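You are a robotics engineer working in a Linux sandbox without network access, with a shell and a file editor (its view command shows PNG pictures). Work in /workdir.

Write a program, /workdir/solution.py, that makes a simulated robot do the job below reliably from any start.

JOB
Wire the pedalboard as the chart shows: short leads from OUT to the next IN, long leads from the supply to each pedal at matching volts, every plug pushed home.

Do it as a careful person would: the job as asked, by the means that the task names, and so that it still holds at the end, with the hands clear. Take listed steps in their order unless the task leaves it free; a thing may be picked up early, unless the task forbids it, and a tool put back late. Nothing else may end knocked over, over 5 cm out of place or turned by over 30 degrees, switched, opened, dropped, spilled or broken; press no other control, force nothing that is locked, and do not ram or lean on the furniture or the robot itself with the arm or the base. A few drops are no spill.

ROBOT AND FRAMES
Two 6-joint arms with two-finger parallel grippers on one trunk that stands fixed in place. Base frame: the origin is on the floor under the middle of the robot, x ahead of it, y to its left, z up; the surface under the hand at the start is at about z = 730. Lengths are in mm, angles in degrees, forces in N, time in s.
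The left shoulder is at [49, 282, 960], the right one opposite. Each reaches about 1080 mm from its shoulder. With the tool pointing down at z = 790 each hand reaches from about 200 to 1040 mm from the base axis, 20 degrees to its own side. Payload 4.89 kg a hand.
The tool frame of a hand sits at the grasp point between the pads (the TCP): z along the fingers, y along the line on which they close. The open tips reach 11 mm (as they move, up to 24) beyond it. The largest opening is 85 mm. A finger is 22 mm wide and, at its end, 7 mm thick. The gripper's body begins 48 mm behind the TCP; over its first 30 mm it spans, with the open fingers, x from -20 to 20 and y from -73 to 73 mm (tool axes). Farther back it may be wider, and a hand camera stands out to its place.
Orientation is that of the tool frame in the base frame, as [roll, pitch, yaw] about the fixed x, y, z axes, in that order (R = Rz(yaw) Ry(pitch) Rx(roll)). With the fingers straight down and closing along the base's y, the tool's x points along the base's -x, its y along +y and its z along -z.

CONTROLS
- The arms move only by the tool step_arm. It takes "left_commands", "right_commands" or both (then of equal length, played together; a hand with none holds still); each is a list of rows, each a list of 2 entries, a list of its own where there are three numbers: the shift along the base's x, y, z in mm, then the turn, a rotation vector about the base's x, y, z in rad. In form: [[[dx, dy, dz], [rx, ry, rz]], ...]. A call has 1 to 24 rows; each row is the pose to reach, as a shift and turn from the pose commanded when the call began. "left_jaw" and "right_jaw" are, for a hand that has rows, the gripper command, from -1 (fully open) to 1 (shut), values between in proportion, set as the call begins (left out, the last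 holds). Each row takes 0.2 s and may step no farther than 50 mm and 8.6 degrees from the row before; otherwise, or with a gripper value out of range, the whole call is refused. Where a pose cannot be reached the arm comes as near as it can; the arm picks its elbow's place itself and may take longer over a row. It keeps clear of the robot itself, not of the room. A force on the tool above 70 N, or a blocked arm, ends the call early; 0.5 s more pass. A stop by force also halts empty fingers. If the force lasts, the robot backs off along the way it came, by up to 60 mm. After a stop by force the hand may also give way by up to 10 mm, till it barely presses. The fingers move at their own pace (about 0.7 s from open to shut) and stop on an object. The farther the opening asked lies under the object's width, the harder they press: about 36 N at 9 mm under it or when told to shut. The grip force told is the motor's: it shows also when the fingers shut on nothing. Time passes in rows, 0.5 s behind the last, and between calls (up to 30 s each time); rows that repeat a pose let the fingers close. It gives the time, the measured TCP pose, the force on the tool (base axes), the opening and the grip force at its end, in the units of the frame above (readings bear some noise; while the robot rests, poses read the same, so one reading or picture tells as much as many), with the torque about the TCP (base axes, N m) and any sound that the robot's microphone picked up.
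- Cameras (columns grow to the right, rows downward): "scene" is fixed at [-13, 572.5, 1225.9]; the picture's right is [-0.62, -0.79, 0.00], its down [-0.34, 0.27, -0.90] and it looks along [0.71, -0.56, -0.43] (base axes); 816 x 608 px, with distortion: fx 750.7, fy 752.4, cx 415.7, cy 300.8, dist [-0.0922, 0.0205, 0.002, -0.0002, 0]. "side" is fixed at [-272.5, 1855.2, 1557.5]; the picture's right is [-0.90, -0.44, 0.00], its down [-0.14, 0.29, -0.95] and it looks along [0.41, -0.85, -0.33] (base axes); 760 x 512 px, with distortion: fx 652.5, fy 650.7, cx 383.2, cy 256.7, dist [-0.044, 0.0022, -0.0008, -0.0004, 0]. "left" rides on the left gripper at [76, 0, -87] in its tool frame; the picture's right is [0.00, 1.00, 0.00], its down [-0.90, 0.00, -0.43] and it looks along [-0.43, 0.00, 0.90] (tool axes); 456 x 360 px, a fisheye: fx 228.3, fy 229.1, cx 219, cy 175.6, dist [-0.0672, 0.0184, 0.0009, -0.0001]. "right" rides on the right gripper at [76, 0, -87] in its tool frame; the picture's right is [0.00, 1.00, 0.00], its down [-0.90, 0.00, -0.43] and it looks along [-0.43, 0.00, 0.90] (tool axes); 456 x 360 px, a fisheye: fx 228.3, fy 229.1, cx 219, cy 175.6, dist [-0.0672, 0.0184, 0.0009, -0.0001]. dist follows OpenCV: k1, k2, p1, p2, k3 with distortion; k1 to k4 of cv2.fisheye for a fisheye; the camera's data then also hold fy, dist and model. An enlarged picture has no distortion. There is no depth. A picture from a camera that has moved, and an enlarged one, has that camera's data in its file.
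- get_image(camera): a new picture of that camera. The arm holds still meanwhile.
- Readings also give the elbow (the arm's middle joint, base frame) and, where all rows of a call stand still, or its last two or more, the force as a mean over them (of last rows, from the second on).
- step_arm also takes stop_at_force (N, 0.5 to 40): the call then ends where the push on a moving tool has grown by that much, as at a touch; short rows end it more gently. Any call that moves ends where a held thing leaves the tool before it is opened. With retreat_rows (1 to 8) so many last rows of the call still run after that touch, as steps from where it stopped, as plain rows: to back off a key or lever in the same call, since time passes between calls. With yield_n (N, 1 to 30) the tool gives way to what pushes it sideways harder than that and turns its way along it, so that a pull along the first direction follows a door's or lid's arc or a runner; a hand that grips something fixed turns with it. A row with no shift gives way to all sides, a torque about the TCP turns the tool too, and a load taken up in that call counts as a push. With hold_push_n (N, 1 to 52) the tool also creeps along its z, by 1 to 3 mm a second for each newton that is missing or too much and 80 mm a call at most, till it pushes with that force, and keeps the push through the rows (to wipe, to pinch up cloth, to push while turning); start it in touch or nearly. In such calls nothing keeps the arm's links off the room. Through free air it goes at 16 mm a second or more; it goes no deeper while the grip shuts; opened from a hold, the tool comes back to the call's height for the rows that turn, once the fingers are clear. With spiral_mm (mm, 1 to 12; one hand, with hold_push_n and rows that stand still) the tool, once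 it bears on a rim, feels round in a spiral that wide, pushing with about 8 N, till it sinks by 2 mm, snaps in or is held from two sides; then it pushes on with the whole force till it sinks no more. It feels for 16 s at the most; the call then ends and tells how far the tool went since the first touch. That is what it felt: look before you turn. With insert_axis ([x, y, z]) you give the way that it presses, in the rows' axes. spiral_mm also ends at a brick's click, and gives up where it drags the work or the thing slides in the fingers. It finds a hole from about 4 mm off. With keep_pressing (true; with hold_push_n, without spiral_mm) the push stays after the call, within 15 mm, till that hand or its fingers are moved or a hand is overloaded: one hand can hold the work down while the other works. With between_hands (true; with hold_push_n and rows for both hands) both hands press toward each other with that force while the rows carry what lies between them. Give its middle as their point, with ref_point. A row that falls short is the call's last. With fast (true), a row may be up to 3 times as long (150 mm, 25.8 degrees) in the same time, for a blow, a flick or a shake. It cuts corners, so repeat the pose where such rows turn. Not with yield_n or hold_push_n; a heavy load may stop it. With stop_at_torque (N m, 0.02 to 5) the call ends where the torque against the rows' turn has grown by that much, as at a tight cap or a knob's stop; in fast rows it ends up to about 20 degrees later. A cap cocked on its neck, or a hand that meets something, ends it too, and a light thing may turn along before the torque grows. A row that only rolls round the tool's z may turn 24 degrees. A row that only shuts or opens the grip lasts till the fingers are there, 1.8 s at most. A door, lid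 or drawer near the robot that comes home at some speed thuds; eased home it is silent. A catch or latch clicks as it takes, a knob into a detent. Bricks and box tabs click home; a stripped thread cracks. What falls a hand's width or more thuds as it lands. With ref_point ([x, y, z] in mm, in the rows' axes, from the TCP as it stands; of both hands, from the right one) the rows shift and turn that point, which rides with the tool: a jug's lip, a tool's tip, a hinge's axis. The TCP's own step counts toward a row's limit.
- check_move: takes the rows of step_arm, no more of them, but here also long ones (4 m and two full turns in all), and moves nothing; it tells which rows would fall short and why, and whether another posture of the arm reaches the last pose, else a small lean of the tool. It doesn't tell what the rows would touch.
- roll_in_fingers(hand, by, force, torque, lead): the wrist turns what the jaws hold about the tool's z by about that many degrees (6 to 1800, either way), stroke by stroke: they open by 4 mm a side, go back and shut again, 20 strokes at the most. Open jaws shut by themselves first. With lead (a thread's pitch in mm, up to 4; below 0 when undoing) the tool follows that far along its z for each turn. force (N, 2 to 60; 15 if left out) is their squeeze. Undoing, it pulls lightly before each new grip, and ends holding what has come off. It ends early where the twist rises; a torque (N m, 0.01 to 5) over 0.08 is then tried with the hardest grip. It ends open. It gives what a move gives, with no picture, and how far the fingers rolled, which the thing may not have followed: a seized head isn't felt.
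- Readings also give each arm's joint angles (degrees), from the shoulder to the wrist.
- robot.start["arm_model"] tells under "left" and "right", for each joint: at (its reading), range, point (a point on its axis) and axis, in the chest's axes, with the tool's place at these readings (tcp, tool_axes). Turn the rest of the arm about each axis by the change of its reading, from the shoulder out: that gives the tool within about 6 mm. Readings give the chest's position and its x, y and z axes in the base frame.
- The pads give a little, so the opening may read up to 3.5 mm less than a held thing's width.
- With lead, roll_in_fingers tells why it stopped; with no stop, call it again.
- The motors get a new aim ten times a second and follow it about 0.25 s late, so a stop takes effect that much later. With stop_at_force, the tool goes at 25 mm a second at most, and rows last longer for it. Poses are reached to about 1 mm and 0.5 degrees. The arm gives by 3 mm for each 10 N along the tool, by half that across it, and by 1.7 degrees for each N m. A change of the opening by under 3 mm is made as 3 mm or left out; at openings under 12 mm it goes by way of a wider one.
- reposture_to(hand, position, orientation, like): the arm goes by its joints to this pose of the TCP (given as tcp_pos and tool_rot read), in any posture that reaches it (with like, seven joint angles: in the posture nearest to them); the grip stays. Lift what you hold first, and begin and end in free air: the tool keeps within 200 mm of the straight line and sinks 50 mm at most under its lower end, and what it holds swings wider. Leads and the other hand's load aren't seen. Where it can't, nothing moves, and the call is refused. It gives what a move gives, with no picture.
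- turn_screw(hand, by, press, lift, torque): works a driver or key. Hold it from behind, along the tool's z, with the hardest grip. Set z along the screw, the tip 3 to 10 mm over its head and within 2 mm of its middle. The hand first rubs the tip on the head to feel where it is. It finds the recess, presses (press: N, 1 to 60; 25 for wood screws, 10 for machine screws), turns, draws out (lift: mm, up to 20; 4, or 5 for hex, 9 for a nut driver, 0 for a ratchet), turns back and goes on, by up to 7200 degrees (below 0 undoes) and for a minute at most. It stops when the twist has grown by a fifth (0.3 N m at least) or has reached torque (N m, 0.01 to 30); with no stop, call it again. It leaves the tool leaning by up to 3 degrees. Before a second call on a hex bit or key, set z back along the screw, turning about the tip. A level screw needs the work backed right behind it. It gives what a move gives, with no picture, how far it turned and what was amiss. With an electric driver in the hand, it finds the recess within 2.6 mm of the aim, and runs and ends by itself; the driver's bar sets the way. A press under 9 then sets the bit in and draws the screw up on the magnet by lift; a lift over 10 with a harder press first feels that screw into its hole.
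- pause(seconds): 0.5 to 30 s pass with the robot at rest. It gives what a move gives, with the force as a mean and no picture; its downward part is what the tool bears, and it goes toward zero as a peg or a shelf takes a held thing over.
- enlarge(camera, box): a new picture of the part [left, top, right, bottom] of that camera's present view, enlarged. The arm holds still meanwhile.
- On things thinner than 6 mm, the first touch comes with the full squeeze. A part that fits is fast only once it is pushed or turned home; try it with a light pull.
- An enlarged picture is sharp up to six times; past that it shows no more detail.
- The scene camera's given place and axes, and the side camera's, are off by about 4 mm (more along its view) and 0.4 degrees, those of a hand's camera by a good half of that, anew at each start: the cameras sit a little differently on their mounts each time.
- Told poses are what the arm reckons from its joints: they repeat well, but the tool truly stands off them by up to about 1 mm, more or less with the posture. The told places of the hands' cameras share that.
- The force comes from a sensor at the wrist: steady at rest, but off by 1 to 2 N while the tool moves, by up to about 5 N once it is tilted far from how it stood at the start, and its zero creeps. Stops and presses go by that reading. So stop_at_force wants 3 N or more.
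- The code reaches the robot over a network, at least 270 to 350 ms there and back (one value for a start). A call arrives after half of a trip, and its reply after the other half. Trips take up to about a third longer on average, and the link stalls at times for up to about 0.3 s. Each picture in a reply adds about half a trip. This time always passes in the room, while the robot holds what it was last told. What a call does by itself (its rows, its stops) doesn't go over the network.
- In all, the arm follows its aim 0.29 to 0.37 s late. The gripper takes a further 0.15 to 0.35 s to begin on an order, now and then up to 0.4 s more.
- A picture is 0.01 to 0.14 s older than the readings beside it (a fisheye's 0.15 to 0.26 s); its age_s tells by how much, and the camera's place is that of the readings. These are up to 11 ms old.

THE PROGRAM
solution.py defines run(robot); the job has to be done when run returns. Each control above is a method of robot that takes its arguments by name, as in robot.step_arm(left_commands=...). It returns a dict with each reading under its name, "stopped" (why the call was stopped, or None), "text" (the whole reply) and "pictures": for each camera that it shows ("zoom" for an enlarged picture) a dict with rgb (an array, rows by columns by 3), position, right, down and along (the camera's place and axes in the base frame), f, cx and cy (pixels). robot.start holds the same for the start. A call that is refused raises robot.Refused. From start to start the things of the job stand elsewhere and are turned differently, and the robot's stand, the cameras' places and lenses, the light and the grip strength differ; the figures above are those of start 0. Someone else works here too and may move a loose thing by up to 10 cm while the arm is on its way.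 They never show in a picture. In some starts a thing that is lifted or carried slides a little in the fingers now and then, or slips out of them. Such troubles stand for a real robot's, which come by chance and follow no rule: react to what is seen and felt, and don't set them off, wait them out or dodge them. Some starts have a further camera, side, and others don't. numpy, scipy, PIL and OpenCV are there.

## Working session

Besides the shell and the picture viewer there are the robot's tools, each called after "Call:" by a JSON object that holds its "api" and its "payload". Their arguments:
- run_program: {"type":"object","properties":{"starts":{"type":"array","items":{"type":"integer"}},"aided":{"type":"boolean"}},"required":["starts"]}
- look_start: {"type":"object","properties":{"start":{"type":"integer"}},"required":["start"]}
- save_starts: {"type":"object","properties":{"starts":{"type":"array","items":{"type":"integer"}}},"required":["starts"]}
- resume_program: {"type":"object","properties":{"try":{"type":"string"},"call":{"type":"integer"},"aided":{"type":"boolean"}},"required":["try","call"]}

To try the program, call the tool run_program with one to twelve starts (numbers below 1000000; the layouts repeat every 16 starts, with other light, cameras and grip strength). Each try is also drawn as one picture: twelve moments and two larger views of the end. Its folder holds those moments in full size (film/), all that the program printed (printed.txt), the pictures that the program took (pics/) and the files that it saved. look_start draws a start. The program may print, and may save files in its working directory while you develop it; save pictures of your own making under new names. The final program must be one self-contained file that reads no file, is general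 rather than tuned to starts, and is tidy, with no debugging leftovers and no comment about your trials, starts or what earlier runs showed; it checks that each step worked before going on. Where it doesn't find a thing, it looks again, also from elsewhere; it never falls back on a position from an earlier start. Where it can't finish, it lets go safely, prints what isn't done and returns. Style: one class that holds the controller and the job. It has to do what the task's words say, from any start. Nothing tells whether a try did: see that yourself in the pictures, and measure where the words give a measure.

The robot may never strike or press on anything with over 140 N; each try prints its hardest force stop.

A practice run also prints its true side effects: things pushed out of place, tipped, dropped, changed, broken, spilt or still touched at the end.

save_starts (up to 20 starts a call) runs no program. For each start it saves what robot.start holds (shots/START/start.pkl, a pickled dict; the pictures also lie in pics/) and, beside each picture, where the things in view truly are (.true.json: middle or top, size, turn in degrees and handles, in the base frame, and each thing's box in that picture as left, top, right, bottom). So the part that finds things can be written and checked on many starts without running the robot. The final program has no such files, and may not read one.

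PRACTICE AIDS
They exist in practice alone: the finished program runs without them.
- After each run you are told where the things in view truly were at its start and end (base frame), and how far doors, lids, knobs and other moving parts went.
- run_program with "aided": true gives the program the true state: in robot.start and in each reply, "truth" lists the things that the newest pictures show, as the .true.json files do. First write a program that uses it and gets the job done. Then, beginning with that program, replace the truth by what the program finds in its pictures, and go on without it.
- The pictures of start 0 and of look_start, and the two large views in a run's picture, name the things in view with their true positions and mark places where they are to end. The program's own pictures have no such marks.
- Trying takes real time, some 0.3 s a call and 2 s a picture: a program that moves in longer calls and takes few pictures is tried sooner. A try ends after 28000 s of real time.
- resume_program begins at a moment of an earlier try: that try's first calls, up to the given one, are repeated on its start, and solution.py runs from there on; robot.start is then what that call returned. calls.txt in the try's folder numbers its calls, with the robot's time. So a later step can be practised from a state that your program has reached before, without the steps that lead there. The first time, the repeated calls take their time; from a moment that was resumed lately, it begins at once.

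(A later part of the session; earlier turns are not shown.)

```bash
cd /workdir && ls -R runs/002_start0 | head -70; cat runs/002_start0/calls.txt | cut -c1-200; cut -c1-420 runs/002_start0/printed.txt | head -90
```

```text
runs/002_start0:
calls.txt
film
film.png
p0.pkl
p1.pkl
p10.pkl
p11.pkl
p2.pkl
p3.pkl
p4.pkl
p5.pkl
p6.pkl
p7.pkl
p8.pkl
p9.pkl
pics
printed.txt
solution.py

runs/002_start0/film:
00_0s.png
01_0s.png
02_7s.png
03_7s.png
04_7s.png
05_12s.png
06_12s.png
07_20s.png
08_20s.png
09_20s.png
10_22s.png
11_22s.png

runs/002_start0/pics:
000_left.json
000_left.png
000_right.json
000_right.png
000_scene.json
000_scene.png
000_side.json
000_side.png
003_left.json
003_left.png
004_zoom.json
004_zoom.png
007_left.json
007_left.png
008_zoom.json
008_zoom.png
009_zoom.json
009_zoom.png
011_left.json
011_left.png
012_zoom.json
012_zoom.png
015_left.json
015_left.png
016_zoom.json
016_zoom.png
019_left.json
019_left.png
020_zoom.json
020_zoom.png
021_zoom.json
021_zoom.png
1 2.0 s step_arm
2 4.3 s step_arm
3 4.5 s get_image
4 5.0 s enlarge
5 6.8 s step_arm
6 7.1 s get_image
7 7.5 s enlarge
8 8.0 s enlarge
9 11.2 s step_arm
10 11.5 s get_image
11 11.9 s enlarge
12 16.2 s step_arm
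13 16.5 s get_image
14 16.9 s enlarge
15 20.4 s step_arm
16 20.7 s get_image
17 21.1 s enlarge
18 21.6 s enlarge
[{'name': 'red patch lead', 'centre': [682.0, 245.0, 736.0], 'corners': [[649.0, 167.0, 737.0], [649.0, 167.0, 737.0], [706.0, 327.0, 737.0], [706.0, 327.0, 737.0]], 'top_z': 739.0}, {'name': 'red patch plug', 'centre': [716.0, 358.0, 737.0], 'size': [14.0, 14.0, 68.0], 'yaw': 162.0, 'tilt': 90, 'foot_top_z': [730.0, 744.0]}, {'name': 'red patch plug', 'centre': [638.0, 135.0, 737.0], 'size': [14.0, 14.0, 68.0], 'yaw
move right [ 450. -400. 1000.] 0.69 [449.1, -399.7, 1000.0] [179.7, 0.0, 180.0] [] 85.0
time_s: 2.0
left_tcp_pos: [502.1, 250.4, 1063.3]
left_tool_rot: [-180.0, 0.0, -180.0]
left_force: [-0.1, 0.0, 0.3]
left_moment: [0.0, 0.0, 0.01]
left_finger_gap: 85.0
left_gripper_force: 0.1
left_joint angles: [4.5, -4.0, 0.0, 105.6, 101.6, 90.0, 4.6]
left_elbow: [30.1, 414.9, 1384.1]
right_tcp_pos: [449.1, -399.7, 1000.0]
right_tool_rot: [179.7, 0.0, 180.0]
right_force: [0.2, 0.9, 0.5]
right_moment: [-0.1, 0.03, 0.0]
right_finger_gap: 85.0
right_gripper_force: 0.1
right_joint angles: [-17.3, -14.1, 0.0, 123.5, 109.3, 89.7, -17.3]
right_elbow: [-37.0, -382.0, 1372.0]
right joints allow a turn about the tool's z of: [190.0, -150.0]
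chest position: [0.1, 0.1, 960.0]
chest axes: [[1.0, -0.0001, 0.0], [0.0001, 1.0, 0.0], [0.0, 0.0, 1.0]]
move left [620. 150. 860.] 0.72 [620.0, 149.7, 859.7] [179.9, -0.1, -180.0] [] 85.0
pic 0.61 dict_keys(['stopped', 'text', 'taken', 'truth', 'pictures']) {'left': {'position': array([542.8, 150.6, 947.4]), 'right': array([-0.0013,  1.    ,  0.0022]), 'down': array([9.022e-01, 3.000e-04, 4.313e-01]), 'along': array([ 0.4313,  0.0025, -0.9022]), 'f': 228.3, 'cx': 219.0, 'cy': 175.6, 'fy': 229.1, 'dist': array([-0.0672,  0.0184,  0.0009, -0.0001]), 'model': 'fisheye', 'age_s': 0.164, 'rgb': (360, 456, 
taken
[{'name': 'red patch lead', 'centre': [682.0, 245.0, 736.0], 'corners': [[649.0, 167.0, 737.0], [649.0, 167.0, 737.0], [706.0, 327.0, 737.0], [706.0, 327.0, 737.0]], 'top_z': 739.0}, {'name': 'red patch plug', 'centre': [716.0, 358.0, 737.0], 'size': [14.0, 14.0, 68.0], 'yaw': 162.0, 'tilt': 90, 'foot_top_z': [730.0, 744.0]}, {'name': 'red patch plug', 'centre': [638.0, 135.0, 737.0], 'size': [14.0, 14.0, 68.0], 'yaw
pic 0.74 dict_keys(['stopped', 'text', '1.65 times; it has an f, cx and cy of its own', 'truth', 'pictures']) {'zoom': {'position': array([542.8, 150.6, 947.2]), 'right': array([-0.0014,  1.    ,  0.0019]), 'down': array([9.022e-01, 5.000e-04, 4.314e-01]), 'along': array([ 0.4314,  0.0023, -0.9022]), 'f': 377.4, 'cx': 227.8, 'cy': 217.7, 'age_s': 0.171, 'rgb': (456, 456, 3)}}
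move left [680. 150. 820.] 0.62 [679.9, 149.4, 820.4] [179.9, 29.9, 180.0] [] 85.0
pic 0.95 dict_keys(['stopped', 'text', 'taken', 'truth', 'pictures']) {'left': {'position': array([569.5, 150. , 858.2]), 'right': array([-0.0018,  1.    ,  0.0036]), 'down': array([ 0.5662, -0.0019,  0.8243]), 'along': array([ 0.8243,  0.0036, -0.5662]), 'f': 228.3, 'cx': 219.0, 'cy': 175.6, 'fy': 229.1, 'dist': array([-0.0672,  0.0184,  0.0009, -0.0001]), 'model': 'fisheye', 'age_s': 0.16, 'rgb': (360, 456, 3)}}
pic 0.58 dict_keys(['stopped', 'text', '1.65 times; it has an f, cx and cy of its own', 'truth', 'pictures']) {'zoom': {'position': array([569.5, 150. , 858. ]), 'right': array([-0.0018,  1.    ,  0.0037]), 'down': array([ 0.5662, -0.002 ,  0.8243]), 'along': array([ 0.8243,  0.0036, -0.5662]), 'f': 377.4, 'cx': 227.8, 'cy': 217.7, 'age_s': 0.18, 'rgb': (456, 456, 3)}}
1.65 times; it has an f, cx and cy of its own
pic 0.71 dict_keys(['stopped', 'text', '3.84 times; it has an f, cx and cy of its own', 'truth', 'pictures']) {'zoom': {'position': array([569.5, 150. , 858. ]), 'right': array([-0.0018,  1.    ,  0.0037]), 'down': array([ 0.5663, -0.0019,  0.8242]), 'along': array([ 0.8242,  0.0036, -0.5663]), 'f': 876.1, 'cx': 227.8, 'cy': 230.4, 'age_s': 0.154, 'rgb': (456, 456, 3)}}
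move left [ 690. -100.  820.] 1.07 [690.1, -99.4, 819.6] [-179.9, 30.2, 179.9] [] 16.8
pic 0.64 dict_keys(['stopped', 'text', 'taken', 'truth', 'pictures']) {'left': {'position': array([579.8, -98. , 857.3]), 'right': array([2.5e-03, 1.0e+00, 4.0e-04]), 'down': array([ 0.5628, -0.0018,  0.8266]), 'along': array([ 0.8266, -0.0018, -0.5628]), 'f': 228.3, 'cx': 219.0, 'cy': 175.6, 'fy': 229.1, 'dist': array([-0.0672,  0.0184,  0.0009, -0.0001]), 'model': 'fisheye', 'age_s': 0.173, 'rgb': (360, 456, 3)}}
pic 0.63 dict_keys(['stopped', 'text', '1.65 times; it has an f, cx and cy of its own', 'truth', 'pictures']) {'zoom': {'position': array([579.8, -98. , 857.3]), 'right': array([2.4e-03, 1.0e+00, 5.0e-04]), 'down': array([ 0.5628, -0.0018,  0.8266]), 'along': array([ 0.8266, -0.0017, -0.5628]), 'f': 377.4, 'cx': 227.8, 'cy': 217.7, 'age_s': 0.16, 'rgb': (456, 456, 3)}}
move left [666. 305. 790.] 1.67 [666.3, 304.3, 790.6] [-179.9, 0.1, -90.0] [] 26.1
pic 0.75 dict_keys(['stopped', 'text', 'taken', 'truth', 'pictures']) {'left': {'position': array([664.4, 229. , 877.6]), 'right': array([-1.0e+00, -6.0e-04, -2.8e-03]), 'down': array([-0.0017,  0.9009,  0.4341]), 'along': array([ 0.0023,  0.4341, -0.9009]), 'f': 228.3, 'cx': 219.0, 'cy': 175.6, 'fy': 229.1, 'dist': array([-0.0672,  0.0184,  0.0009, -0.0001]), 'model': 'fisheye', 'age_s': 0.171, 'rgb': (360, 456, 3)}
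pic 0.64 dict_keys(['stopped', 'text', '1.54 times; it has an f, cx and cy of its own', 'truth', 'pictures']) {'zoom': {'position': array([664.4, 229. , 877.7]), 'right': array([-1.0e+00, -6.0e-04, -2.8e-03]), 'down': array([-0.0017,  0.9009,  0.434 ]), 'along': array([ 0.0023,  0.434 , -0.9009]), 'f': 352.4, 'cx': 227.8, 'cy': 152.9, 'age_s': 0.168, 'rgb': (456, 456, 3)}}
move left [666. 305. 900.] 1.4 [665.7, 304.5, 899.8] [-179.9, 0.2, 179.9] [] 0.0
pic 0.84 dict_keys(['stopped', 'text', 'taken', 'truth', 'pictures']) {'left': {'position': array([588.3, 305.1, 987. ]), 'right': array([-1.0e-04,  1.0e+00,  1.2e-03]), 'down': array([ 9.008e-01, -5.000e-04,  4.342e-01]), 'along': array([ 0.4342,  0.0011, -0.9008]), 'f': 228.3, 'cx': 219.0, 'cy': 175.6, 'fy': 229.1, 'dist': array([-0.0672,  0.0184,  0.0009, -0.0001]), 'model': 'fisheye', 'age_s': 0.165, 'rgb': (360,
pic 0.79 dict_keys(['stopped', 'text', '3.67 times; it has an f, cx and cy of its own', 'truth', 'pictures']) {'zoom': {'position': array([ -13. ,  572.5, 1225.9]), 'right': array([-0.6194, -0.7851,  0.    ]), 'down': array([-0.336 ,  0.2651, -0.9038]), 'along': array([ 0.7095, -0.5598, -0.428 ]), 'f': 2752.5, 'cx': 873.3, 'cy': 158.4, 'age_s': 0.095, 'rgb': (606, 816, 3)}}
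pic 0.88 dict_keys(['stopped', 'text', '4.66 times; it has an f, cx and cy of its own', 'truth', 'pictures']) {'zoom': {'position': array([ -13. ,  572.5, 1225.9]), 'right': array([-0.6194, -0.7851,  0.    ]), 'down': array([-0.336 ,  0.2651, -0.9038]), 'along': array([ 0.7095, -0.5598, -0.428 ]), 'f': 3500.8, 'cx': 1357.0, 'cy': -353.1, 'age_s': 0.079, 'rgb': (606, 816, 3)}}
```

```bash
cd /workdir && cat > mont.py <<'EOF'
import sys, cv2, numpy as np
def mont(files,out,cols=4,size=456):
    ims=[]
    for f in files:
        im=cv2.imread(f) if isinstance(f,str) else f
        s=size/max(im.shape[:2]); im=cv2.resize(im,None,fx=s,fy=s,interpolation=cv2.INTER_AREA if s<1 else cv2.INTER_CUBIC)
        c=np.zeros((size,size,3),np.uint8); c[:im.shape[0],:im.shape[1]]=im[:size,:size]
        if isinstance(f,str): cv2.putText(c,f.split('/')[-1][:-4],(4,14),0,0.5,(0,0,255),1)
        ims.append(c)
    while len(ims)%cols: ims.append(np.zeros_like(ims[0]))
    cv2.imwrite(out,np.vstack([np.hstack(ims[i:i+cols]) for i in range(0,len(ims),cols)]))
if __name__=='__main__':
    mont(sys.argv[4:],sys.argv[1],int(sys.argv[2]),int(sys.argv[3]))
EOF
python3 mont.py v/m.png 4 456 runs/002_start0/pics/00[3-9]*.png runs/002_start0/pics/01*.png runs/002_start0/pics/02*.png
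```

```text
(no output)
```

View /workdir/v/m.png

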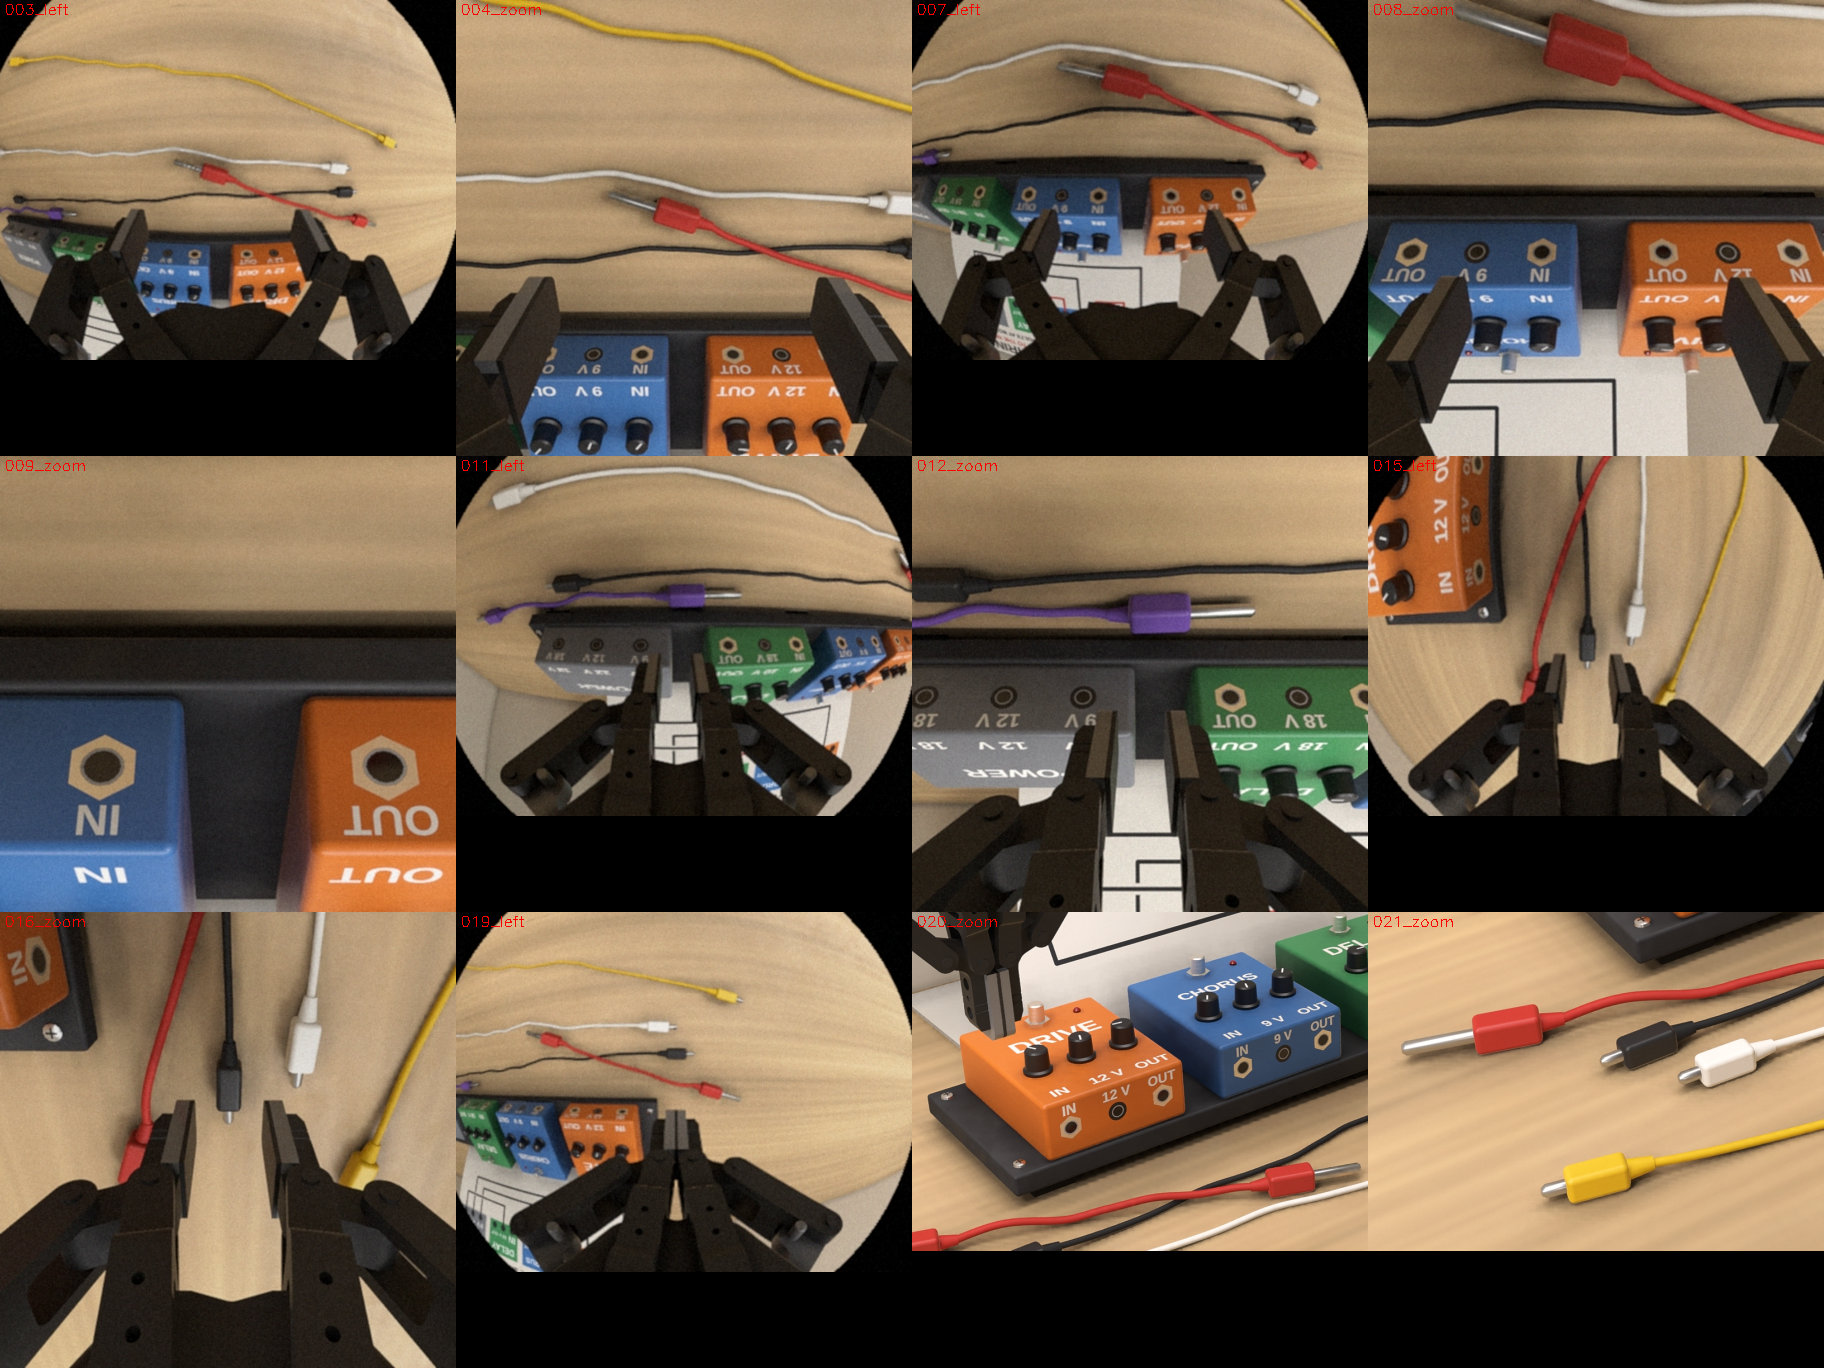

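```bash
cd /workdir && cat > lib.py <<'EOF'
import numpy as np, cv2, pickle, json, glob
def project(c,P):
    P=np.asarray(P,float); d=P-np.asarray(c['position'])
    x,y,z=d@np.asarray(c['right']),d@np.asarray(c['down']),d@np.asarray(c['along'])
    m=c.get('model')
    if m=='fisheye':
        r=np.hypot(x,y)+1e-9; t=np.arctan2(r,z); k=c['dist']; t2=t*t
        s=t*(1+t2*(k[0]+t2*(k[1]+t2*(k[2]+t2*k[3]))))/r; u,v=x*s,y*s
    else:
        u,v=x/z,y/z
        if m=='radial':
            k1,k2,p1,p2,k3=c['dist']; r2=u*u+v*v; g=1+r2*(k1+r2*(k2+r2*k3))
            u,v=u*g+2*p1*u*v+p2*(r2+2*u*u), v*g+p1*(r2+2*v*v)+2*p2*u*v
    return np.stack([c['f']*u+c['cx'],c.get('fy',c['f'])*v+c['cy']],-1)
def ray(c,uv):
    u=(uv[0]-c['cx'])/c['f']; v=(uv[1]-c['cy'])/c.get('fy',c['f'])
    d=np.asarray(c['right'])*u+np.asarray(c['down'])*v+np.asarray(c['along'])
    return d/np.linalg.norm(d)
def tri(obs):
    A=np.zeros((3,3));b=np.zeros(3)
    for c,uv in obs:
        d=ray(c,uv); M=np.eye(3)-np.outer(d,d); A+=M;b+=M@np.asarray(c['position'])
    return np.linalg.solve(A,b)
def rect(c,o,ex,ey,w,h):
    i,j=np.meshgrid(np.arange(w),np.arange(h))
    P=np.asarray(o,float)+i[...,None]*np.asarray(ex,float)+j[...,None]*np.asarray(ey,float)
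    uv=project(c,P).astype(np.float32)
    return cv2.remap(c['rgb'],uv[...,0],uv[...,1],cv2.INTER_CUBIC)
def load(f):
    c=json.load(open(f[:-4]+'.json')); c['rgb']=cv2.imread(f)[:,:,::-1].copy()
    for k in ('position','right','down','along'): c[k]=np.array(c[k])
    return c
def save(f,im): cv2.imwrite(f,im[:,:,::-1] if im.ndim==3 else im)
EOF
python3 -c "
from lib import *
d='runs/002_start0/pics/'
a,b,c,e=load(d+'004_zoom.png'),load(d+'008_zoom.png'),load(d+'009_zoom.png'),load(d+'012_zoom.png')
print(open(d+'009_zoom.json').read())
print(tri([(a,(642-456,354)),(b,(1541-1368,252))]))
print(tri([(a,(642-456,354)),(c,(102,766-456))]))
print(tri([(a,(733-456,354)),(c,(385,764-456))]))
print(tri([(a,(593-456,354)),(b,(1476-1368,252))]))
print(tri([(a,(781-456,354)),(b,(1728-1368,252))]))
"
cat > base.py <<'EOF'
import numpy as np, pickle, time, cv2
from scipy.spatial.transform import Rotation as Rot

def R_of(rpy): return Rot.from_euler('xyz', rpy, degrees=True).as_matrix()
DOWN=np.diag([-1.,1,-1])
def Rz(a): return Rot.from_euler('z',a,degrees=True).as_matrix()
def Ry(a): return Rot.from_euler('y',a,degrees=True).as_matrix()
def Rx(a): return Rot.from_euler('x',a,degrees=True).as_matrix()
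def project(c,P):
    P=np.asarray(P,float); d=P-np.asarray(c['position'])
    x,y,z=d@np.asarray(c['right']),d@np.asarray(c['down']),d@np.asarray(c['along'])
    m=c.get('model')
    if m=='fisheye':
        r=np.hypot(x,y)+1e-9; t=np.arctan2(r,z); k=c['dist']; t2=t*t
        s=t*(1+t2*(k[0]+t2*(k[1]+t2*(k[2]+t2*k[3]))))/r; u,v=x*s,y*s
    else:
        u,v=x/z,y/z
        if m=='radial':
            k1,k2,p1,p2,k3=c['dist']; r2=u*u+v*v; g=1+r2*(k1+r2*(k2+r2*k3))
            u,v=u*g+2*p1*u*v+p2*(r2+2*u*u), v*g+p1*(r2+2*v*v)+2*p2*u*v
    return np.stack([c['f']*u+c['cx'],c.get('fy',c['f'])*v+c['cy']],-1)
def J(gap): return 1-2*gap/85
class C:
    def __init__(s, robot):
        s.r=robot; s.last=robot.start; s.n=0; s.log=[]
        s.cmd={h:(np.array(robot.start[h+'_tcp_pos']),R_of(robot.start[h+'_tool_rot'])) for h in ('left','right')}
        s.cam=dict(robot.start['pictures'])
    def move(s,h,p,R=None,jaw=None,step=40,hold=0,**kw):
        p0,R0=s.cmd[h]; p=np.array(p,float)
        if R is None: R=R0
        rv=Rot.from_matrix(R@R0.T).as_rotvec()
        n=max(1,int(np.ceil(max(np.linalg.norm(p-p0)/step,np.degrees(np.linalg.norm(rv))/8))))
        n=min(n,24-hold)
        rows=[[((p-p0)*(i+1)/n).tolist(),(rv*(i+1)/n).tolist()] for i in range(n)]
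        rows+=[rows[-1]]*hold
        a={h+'_commands':rows}
        if jaw is not None: a[h+'_jaw']=jaw
        o=s.last=s.r.step_arm(**a,**kw); s.cmd[h]=(p,R)
        if o['stopped']: s.cmd[h]=(np.array(o[h+'_tcp_pos']),R)
        extra={k:v for k,v in o.items() if not k.startswith(('left','right','chest')) and k not in('text','pictures','truth','time_s','stopped')}
        print('move',h,p.round(1),'->',o[h+'_tcp_pos'],o[h+'_tool_rot'],'F',o[h+'_force'],'M',o[h+'_moment'],'gap',o[h+'_finger_gap'],o[h+'_gripper_force'],o['stopped'],extra)
        return o
    def pose(s,h): return np.array(s.last[h+'_tcp_pos']),R_of(s.last[h+'_tool_rot'])
    def pic(s,h,box=None,tag=''):
        o=s.r.get_image(camera=h) if box is None else s.r.enlarge(camera=h,box=[int(b) for b in box])
        c=o['pictures'][h if box is None else 'zoom']
        if box is None: s.cam[h]=c
        s.log.append(dict(cam=h,tag=tag,pic=c,truth=o.get('truth'),last={k:v for k,v in s.last.items() if k not in('pictures','text')}))
        return o
    def zoom(s,h,P,half,tag=''):
        if h in('left','right'):
            p,R=s.pose(h); c0=s.r.start['pictures'][h]; p0=np.array(s.r.start[h+'_tcp_pos']); D=R@R_of(s.r.start[h+'_tool_rot']).T
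            c=dict(c0,position=p+D@(c0['position']-p0),right=D@c0['right'],down=D@c0['down'],along=D@c0['along'])
        else: c=s.cam[h]
        u,v=project(c,P); H,W=c['rgb'].shape[:2]
        u=np.clip(u,half,W-half); v=np.clip(v,half,H-half)
        return s.pic(h,[u-half,v-half,u+half,v+half],tag)
    def dump(s): pickle.dump(s.log,open('log.pkl','wb'))
EOF
cat > exp.py <<'EOF'
def run(robot):
    c=C(robot)
    c.move('right',[450,-450,1000],DOWN,jaw=-1)
    S=[np.array([763,y,765.]) for y in (215,100,-15,-130)]
    for s in S:
        for off,R in (([-70,0,45],Ry(-30)@DOWN),([-20,0,110],DOWN),([-70,45,45],Rz(-35)@Ry(-30)@DOWN),([-70,-45,45],Rz(35)@Ry(-30)@DOWN)):
            c.move('left',s+off,R,hold=1)
            c.zoom('left',s,75)
    c.move('left',[640,250,900],DOWN)
    for g in (85,40,24,20,14,0):
        c.move('left',[640,250,900],DOWN,jaw=J(g),hold=3)
        c.pic('left',[150,150,290,290])
    c.dump()
EOF
cat base.py exp.py > solution.py
```

```text
{"position": [569.5, 150.0, 858.0], "right": [-0.0018, 1.0, 0.0037], "down": [0.5663, -0.0019, 0.8242], "along": [0.8242, 0.0036, -0.5663], "f": 876.1, "cx": 227.8, "cy": 230.4, "age_s": 0.154}
[717.86303415 125.77960138 774.67502295]
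[718.0427924  125.88809571 774.52494504]
[718.68373376 181.33829592 773.8887792 ]
[718.90355453  95.85146413 773.86183306]
[718.04663002 210.42852831 774.69377639]
```

Call:
{"api": "run_program", "payload": {"starts": [0], "aided": true}}

```text
start 0: the program ran to its end; ended at 65 s after 46 calls; force stops 0; side effects: none; picture: runs/003_start0/film.png
truly, at the start (base frame, mm): red patch lead middle [682.0, 245.0, 736.0]; red patch plug middle [716.0, 358.0, 737.0], turned 162.0 degrees; red patch plug middle [638.0, 135.0, 737.0], turned -20.0 degrees; purple patch lead middle [713.0, -199.0, 733.0]; purple patch plug middle [705.0, -81.0, 737.0], turned 99.0 degrees; purple patch plug middle [725.0, -316.0, 737.0], turned 104.0 degrees; black power lead middle [677.0, 59.0, 732.0]; black power plug middle [666.0, 305.0, 736.0], turned -85.0 degrees; black power plug middle [689.0, -186.0, 736.0], turned -78.0 degrees; white power lead middle [618.0, 39.0, 732.0]; white power plug middle [633.0, 285.0, 736.0], turned 85.0 degrees; white power plug middle [603.0, -206.0, 736.0], turned 78.0 degrees; yellow power lead middle [537.0, 121.0, 732.0]; yellow power plug middle [596.0, 360.0, 736.0], turned 76.0 degrees; yellow power plug middle [479.0, -117.0, 736.0], turned 94.0 degrees
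truly, at the end (base frame, mm): red patch lead middle [682.0, 245.0, 736.0]; red patch plug middle [716.0, 358.0, 737.0], turned 162.0 degrees; red patch plug middle [638.0, 135.0, 737.0], turned -20.0 degrees; purple patch lead middle [713.0, -199.0, 733.0]; purple patch plug middle [705.0, -81.0, 737.0], turned 99.0 degrees; purple patch plug middle [725.0, -316.0, 737.0], turned 104.0 degrees; black power lead middle [677.0, 59.0, 732.0]; black power plug middle [666.0, 305.0, 736.0], turned -85.0 degrees; black power plug middle [689.0, -186.0, 736.0], turned -78.0 degrees; white power lead middle [618.0, 39.0, 732.0]; white power plug middle [633.0, 285.0, 736.0], turned 85.0 degrees; white power plug middle [603.0, -206.0, 736.0], turned 78.0 degrees; yellow power lead middle [537.0, 121.0, 732.0]; yellow power plug middle [596.0, 360.0, 736.0], turned 76.0 degrees; yellow power plug middle [479.0, -117.0, 736.0], turned 94.0 degrees; wiring chart middle [953.0, 14.0, 863.0], turned -89.0 degrees
0.8, 1.3, 0.1] M [-0.14, 0.1, -0.11] gap 85.0 0.1 None {}
move left [743. 100. 875.] -> [743.4, 99.8, 874.9] [180.0, -0.1, 179.9] F [0.1, 0.0, 0.2] M [-0.02, 0.0, 0.01] gap 85.0 0.1 None {}
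move left [693. 145. 810.] -> [693.4, 145.3, 810.0] [179.9, 29.9, 145.0] F [0.7, 0.7, 0.2] M [-0.04, 0.08, -0.05] gap 85.0 0.1 None {}
move left [693.  55. 810.] -> [693.0, 55.1, 810.3] [-179.8, 30.0, -144.7] F [0.6, 1.5, -0.2] M [-0.17, 0.07, -0.08] gap 85.0 0.0 None {}
move left [693. -15. 810.] -> [693.1, -15.0, 809.7] [-179.9, 29.9, -179.9] F [0.5, 0.7, 0.2] M [-0.1, 0.08, -0.07] gap 85.0 0.1 None {}
move left [743. -15. 875.] -> [742.7, -14.8, 875.0] [179.9, 0.1, -179.9] F [0.7, -0.4, 0.3] M [0.07, 0.11, 0.0] gap 85.0 0.1 None {}
move left [693.  30. 810.] -> [693.1, 29.9, 809.7] [-179.8, 30.1, 145.1] F [0.6, 0.9, 0.5] M [-0.05, 0.11, -0.09] gap 85.0 0.1 None {}
move left [693. -60. 810.] -> [692.5, -59.9, 810.2] [-179.9, 30.2, -144.9] F [0.4, 0.7, 0.0] M [-0.08, 0.05, -0.05] gap 85.0 0.1 None {}
move left [ 693. -130.  810.] -> [692.9, -130.0, 810.2] [179.8, 30.2, 179.9] F [0.3, 2.0, 0.9] M [-0.23, 0.08, -0.17] gap 85.0 0.1 None {}
move left [ 743. -130.  875.] -> [742.9, -129.9, 874.8] [-179.9, 0.1, -179.9] F [0.1, 0.4, 0.4] M [-0.04, 0.0, -0.01] gap 85.0 0.2 None {}
move left [693. -85. 810.] -> [692.7, -84.7, 809.8] [-179.9, 30.1, 145.0] F [0.5, 0.5, -0.3] M [-0.04, 0.06, -0.06] gap 85.0 0.1 None {}
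move left [ 693. -175.  810.] -> [692.7, -175.1, 809.7] [179.9, 29.9, -145.0] F [-0.4, 1.4, 0.3] M [-0.17, -0.03, -0.13] gap 85.0 0.0 None {}
move left [640. 250. 900.] -> [639.9, 250.3, 900.1] [-179.7, 0.1, -179.8] F [0.8, -0.1, -0.1] M [0.02, 0.12, 0.01] gap 85.0 0.0 None {}
move left [640. 250. 900.] -> [640.1, 250.2, 900.1] [180.0, 0.1, -179.8] F [0.4, 0.3, -0.4] M [-0.04, 0.06, 0.01] gap 85.0 0.0 None {}
move left [640. 250. 900.] -> [640.1, 250.2, 900.1] [180.0, 0.1, -179.8] F [0.4, -0.1, -0.2] M [0.02, 0.06, 0.01] gap 40.2 0.1 None {}
move left [640. 250. 900.] -> [640.0, 250.2, 900.1] [180.0, 0.1, -179.8] F [0.5, 0.0, -0.2] M [0.0, 0.07, 0.01] gap 24.2 0.1 None {}
move left [640. 250. 900.] -> [640.0, 250.2, 900.1] [180.0, 0.1, -179.8] F [0.1, 0.5, -0.5] M [-0.07, 0.03, 0.01] gap 19.9 0.0 None {}
move left [640. 250. 900.] -> [640.0, 250.2, 900.1] [180.0, 0.1, -179.8] F [0.1, -0.1, -0.4] M [0.01, 0.02, 0.0] gap 14.4 0.1 None {}
move left [640. 250. 900.] -> [640.1, 250.2, 900.1] [180.0, 0.1, -179.8] F [0.7, 0.0, -0.4] M [0.0, 0.1, 0.01] gap 0.0 27.1 None {}
```

```bash
cd /workdir && python3 mont.py v/m.png 6 330 runs/003_start0/pics/*zoom.png
```

```text
(no output)
```

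View /workdir/v/m.png

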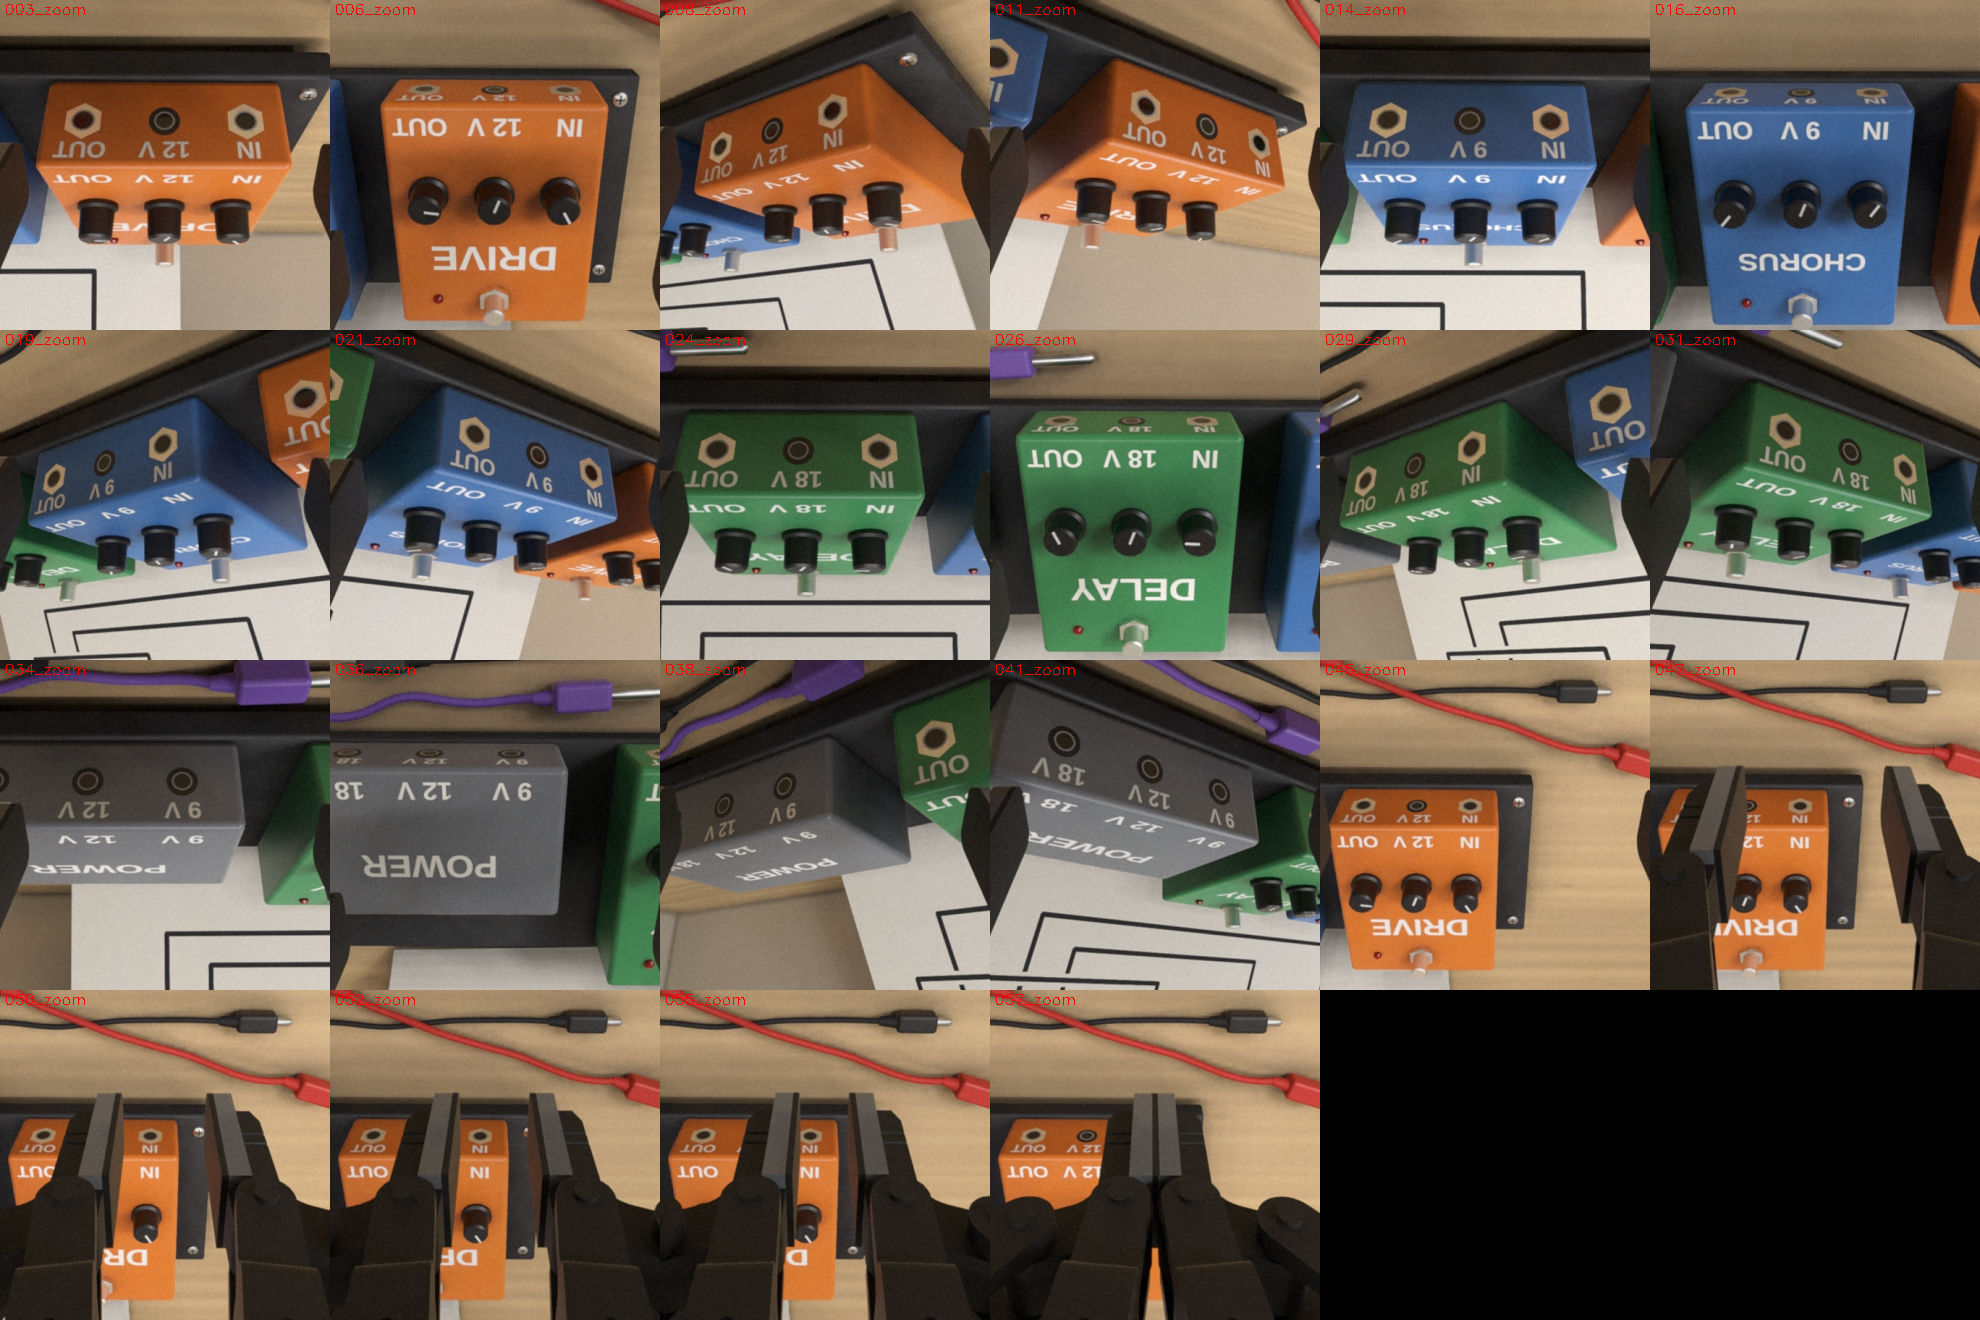

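```bash
cd /workdir && cat > t1.py <<'EOF'
from lib import *
L=pickle.load(open('runs/003_start0/log.pkl','rb'))
k=456/330
def px(i,x,y): return ((x-(i%6)*330)*k,(y-(i//6)*330)*k)
pts={'drive12':[(0,164,121),(1,494,89),(2,772,130),(3,1207,127)],
'driveIN':[(0,244,121),(1,565,90),(2,832,111),(3,1260,143)],
'driveOUT':[(0,83,121),(1,424,89),(2,721,147),(3,1145,106)],
'chorus9':[(4,1469,121),(5,1801,93),(6,104,463),(7,538,455)],
'delay18':[(8,797,451),(9,1132,421),(10,1414,465),(11,1850,452)],
'sup9':[(12,181,781),(13,511,753),(14,786,785),(15,1218,791)],
'sup12':[(12,87,781),(13,429,752),(14,724,804),(15,1149,769)]}
for n,v in pts.items():
    P=tri([(L[i]['pic'],px(i,x,y)) for i,x,y in v]); print(n,P.round(1),[ (project(L[i]['pic'],P)-px(i,x,y)).round(1).tolist() for i,x,y in v])
x0=tri([(L[i]['pic'],px(i,x,y)) for i,x,y in pts['drive12']])[0]
rows=[]
for g,y in enumerate((215,100,-15,-140)):
    rows.append(np.hstack([rect(L[4*g+j]['pic'],[x0,y+62,805],[0,-.25,0],[0,0,-.25],496,320) for j in (0,2,3)]))
save('v/m.png',np.vstack(rows))
EOF
python3 t1.py
```

```text
drive12 [723.9 213.8 771.4] [[-0.3, -0.5], [0.1, -0.5], [0.7, 1.1], [-0.0, -0.4]]
driveIN [723.9 244.1 771.5] [[1.3, -0.2], [-1.1, -1.7], [1.1, 0.1], [-1.4, 0.9]]
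driveOUT [724.2 183.4 771.1] [[-0.7, -1.1], [-0.2, -0.2], [0.7, 0.4], [0.3, 0.7]]
chorus9 [724.1  93.9 771.3] [[0.8, -0.1], [-0.3, -1.4], [0.8, 0.5], [-1.1, 0.1]]
delay18 [724.  -26.1 771.2] [[1.4, -0.6], [-1.3, -1.6], [1.3, 1.4], [-0.7, -0.4]]
sup9 [ 724.8 -124.4  770.7] [[1.7, -0.9], [-0.8, 0.3], [-0.4, 0.9], [-0.2, -0.2]]
sup12 [ 724.2 -159.8  770.8] [[1.2, -0.8], [-0.4, -0.1], [0.1, 1.7], [0.0, -1.2]]
```

View /workdir/v/m.png

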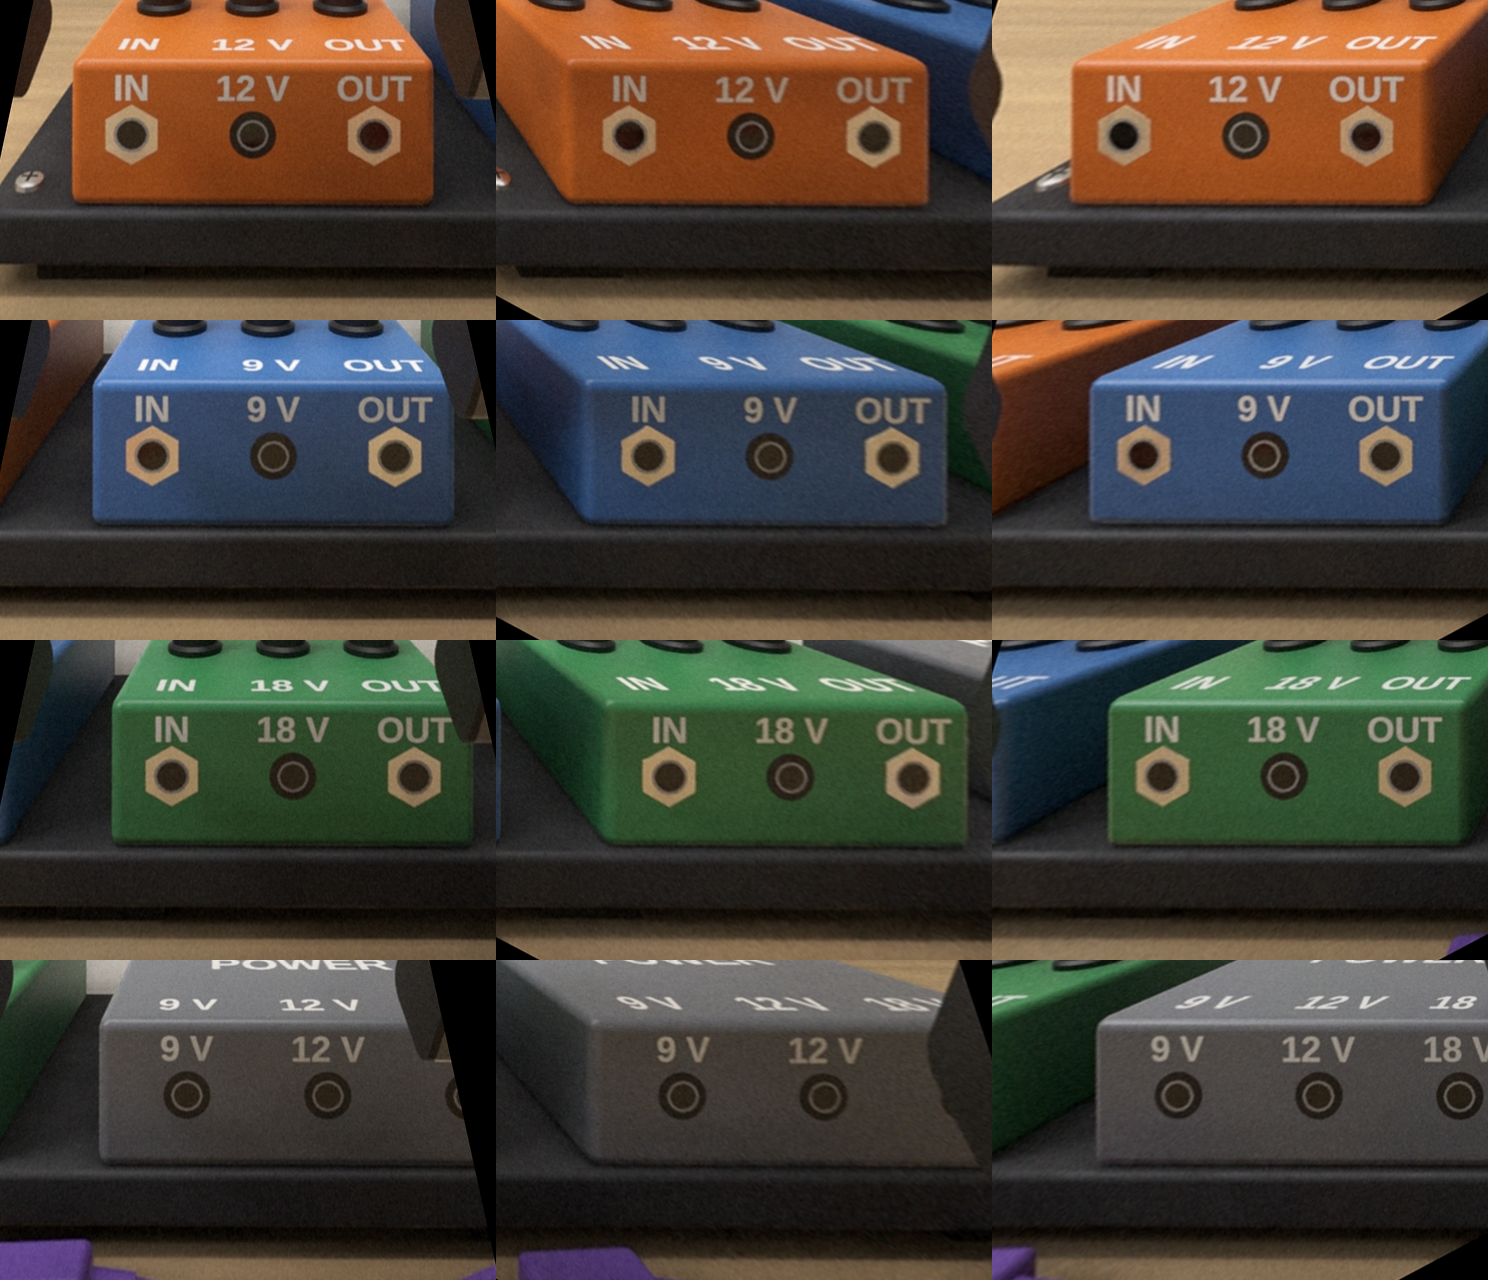

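```bash
cd /workdir && cat > t2.py <<'EOF'
from lib import *
L=pickle.load(open('runs/003_start0/log.pkl','rb'))
d='runs/002_start0/pics/'
def grid(im,step=40):
    im=im.copy()
    for x in range(0,im.shape[1],step): cv2.line(im,(x,0),(x,8),(255,0,0),1); cv2.line(im,(x,im.shape[0]-8),(x,im.shape[0]),(255,0,0),1)
    for y in range(0,im.shape[0],step): cv2.line(im,(0,y),(8,y),(255,0,0),1)
    return im
def plug(c,ctr,a,z):
    e=np.array([np.cos(np.radians(a)),np.sin(np.radians(a)),0]); n=np.array([e[1],-e[0],0])
    return grid(rect(c,np.array([*ctr,z])-45*e-20*n,e/8,n/8,720,320))
s=load(d+'021_zoom.png')
rows=[np.hstack([plug(load(d+'012_zoom.png'),(705,-81),92,737),plug(load(d+'008_zoom.png'),(638,135),-110,737)]),
np.hstack([plug(L[16]['pic'],(666,305),90,736),plug(load(d+'016_zoom.png'),(633,285),87,736)]),
np.hstack([plug(s,(716,358),72,737),plug(s,(596,360),76,736)])]
top=np.hstack([grid(rect(L[i]['pic'],[700,y,z],[0,-.25,0],[.25,0,0],720,520)) for i,y,z in ((1,320,752),(1,320,788))])
save('v/m.png',np.vstack(rows+[top]))
EOF
python3 t2.py
```

```text
(no output)
```

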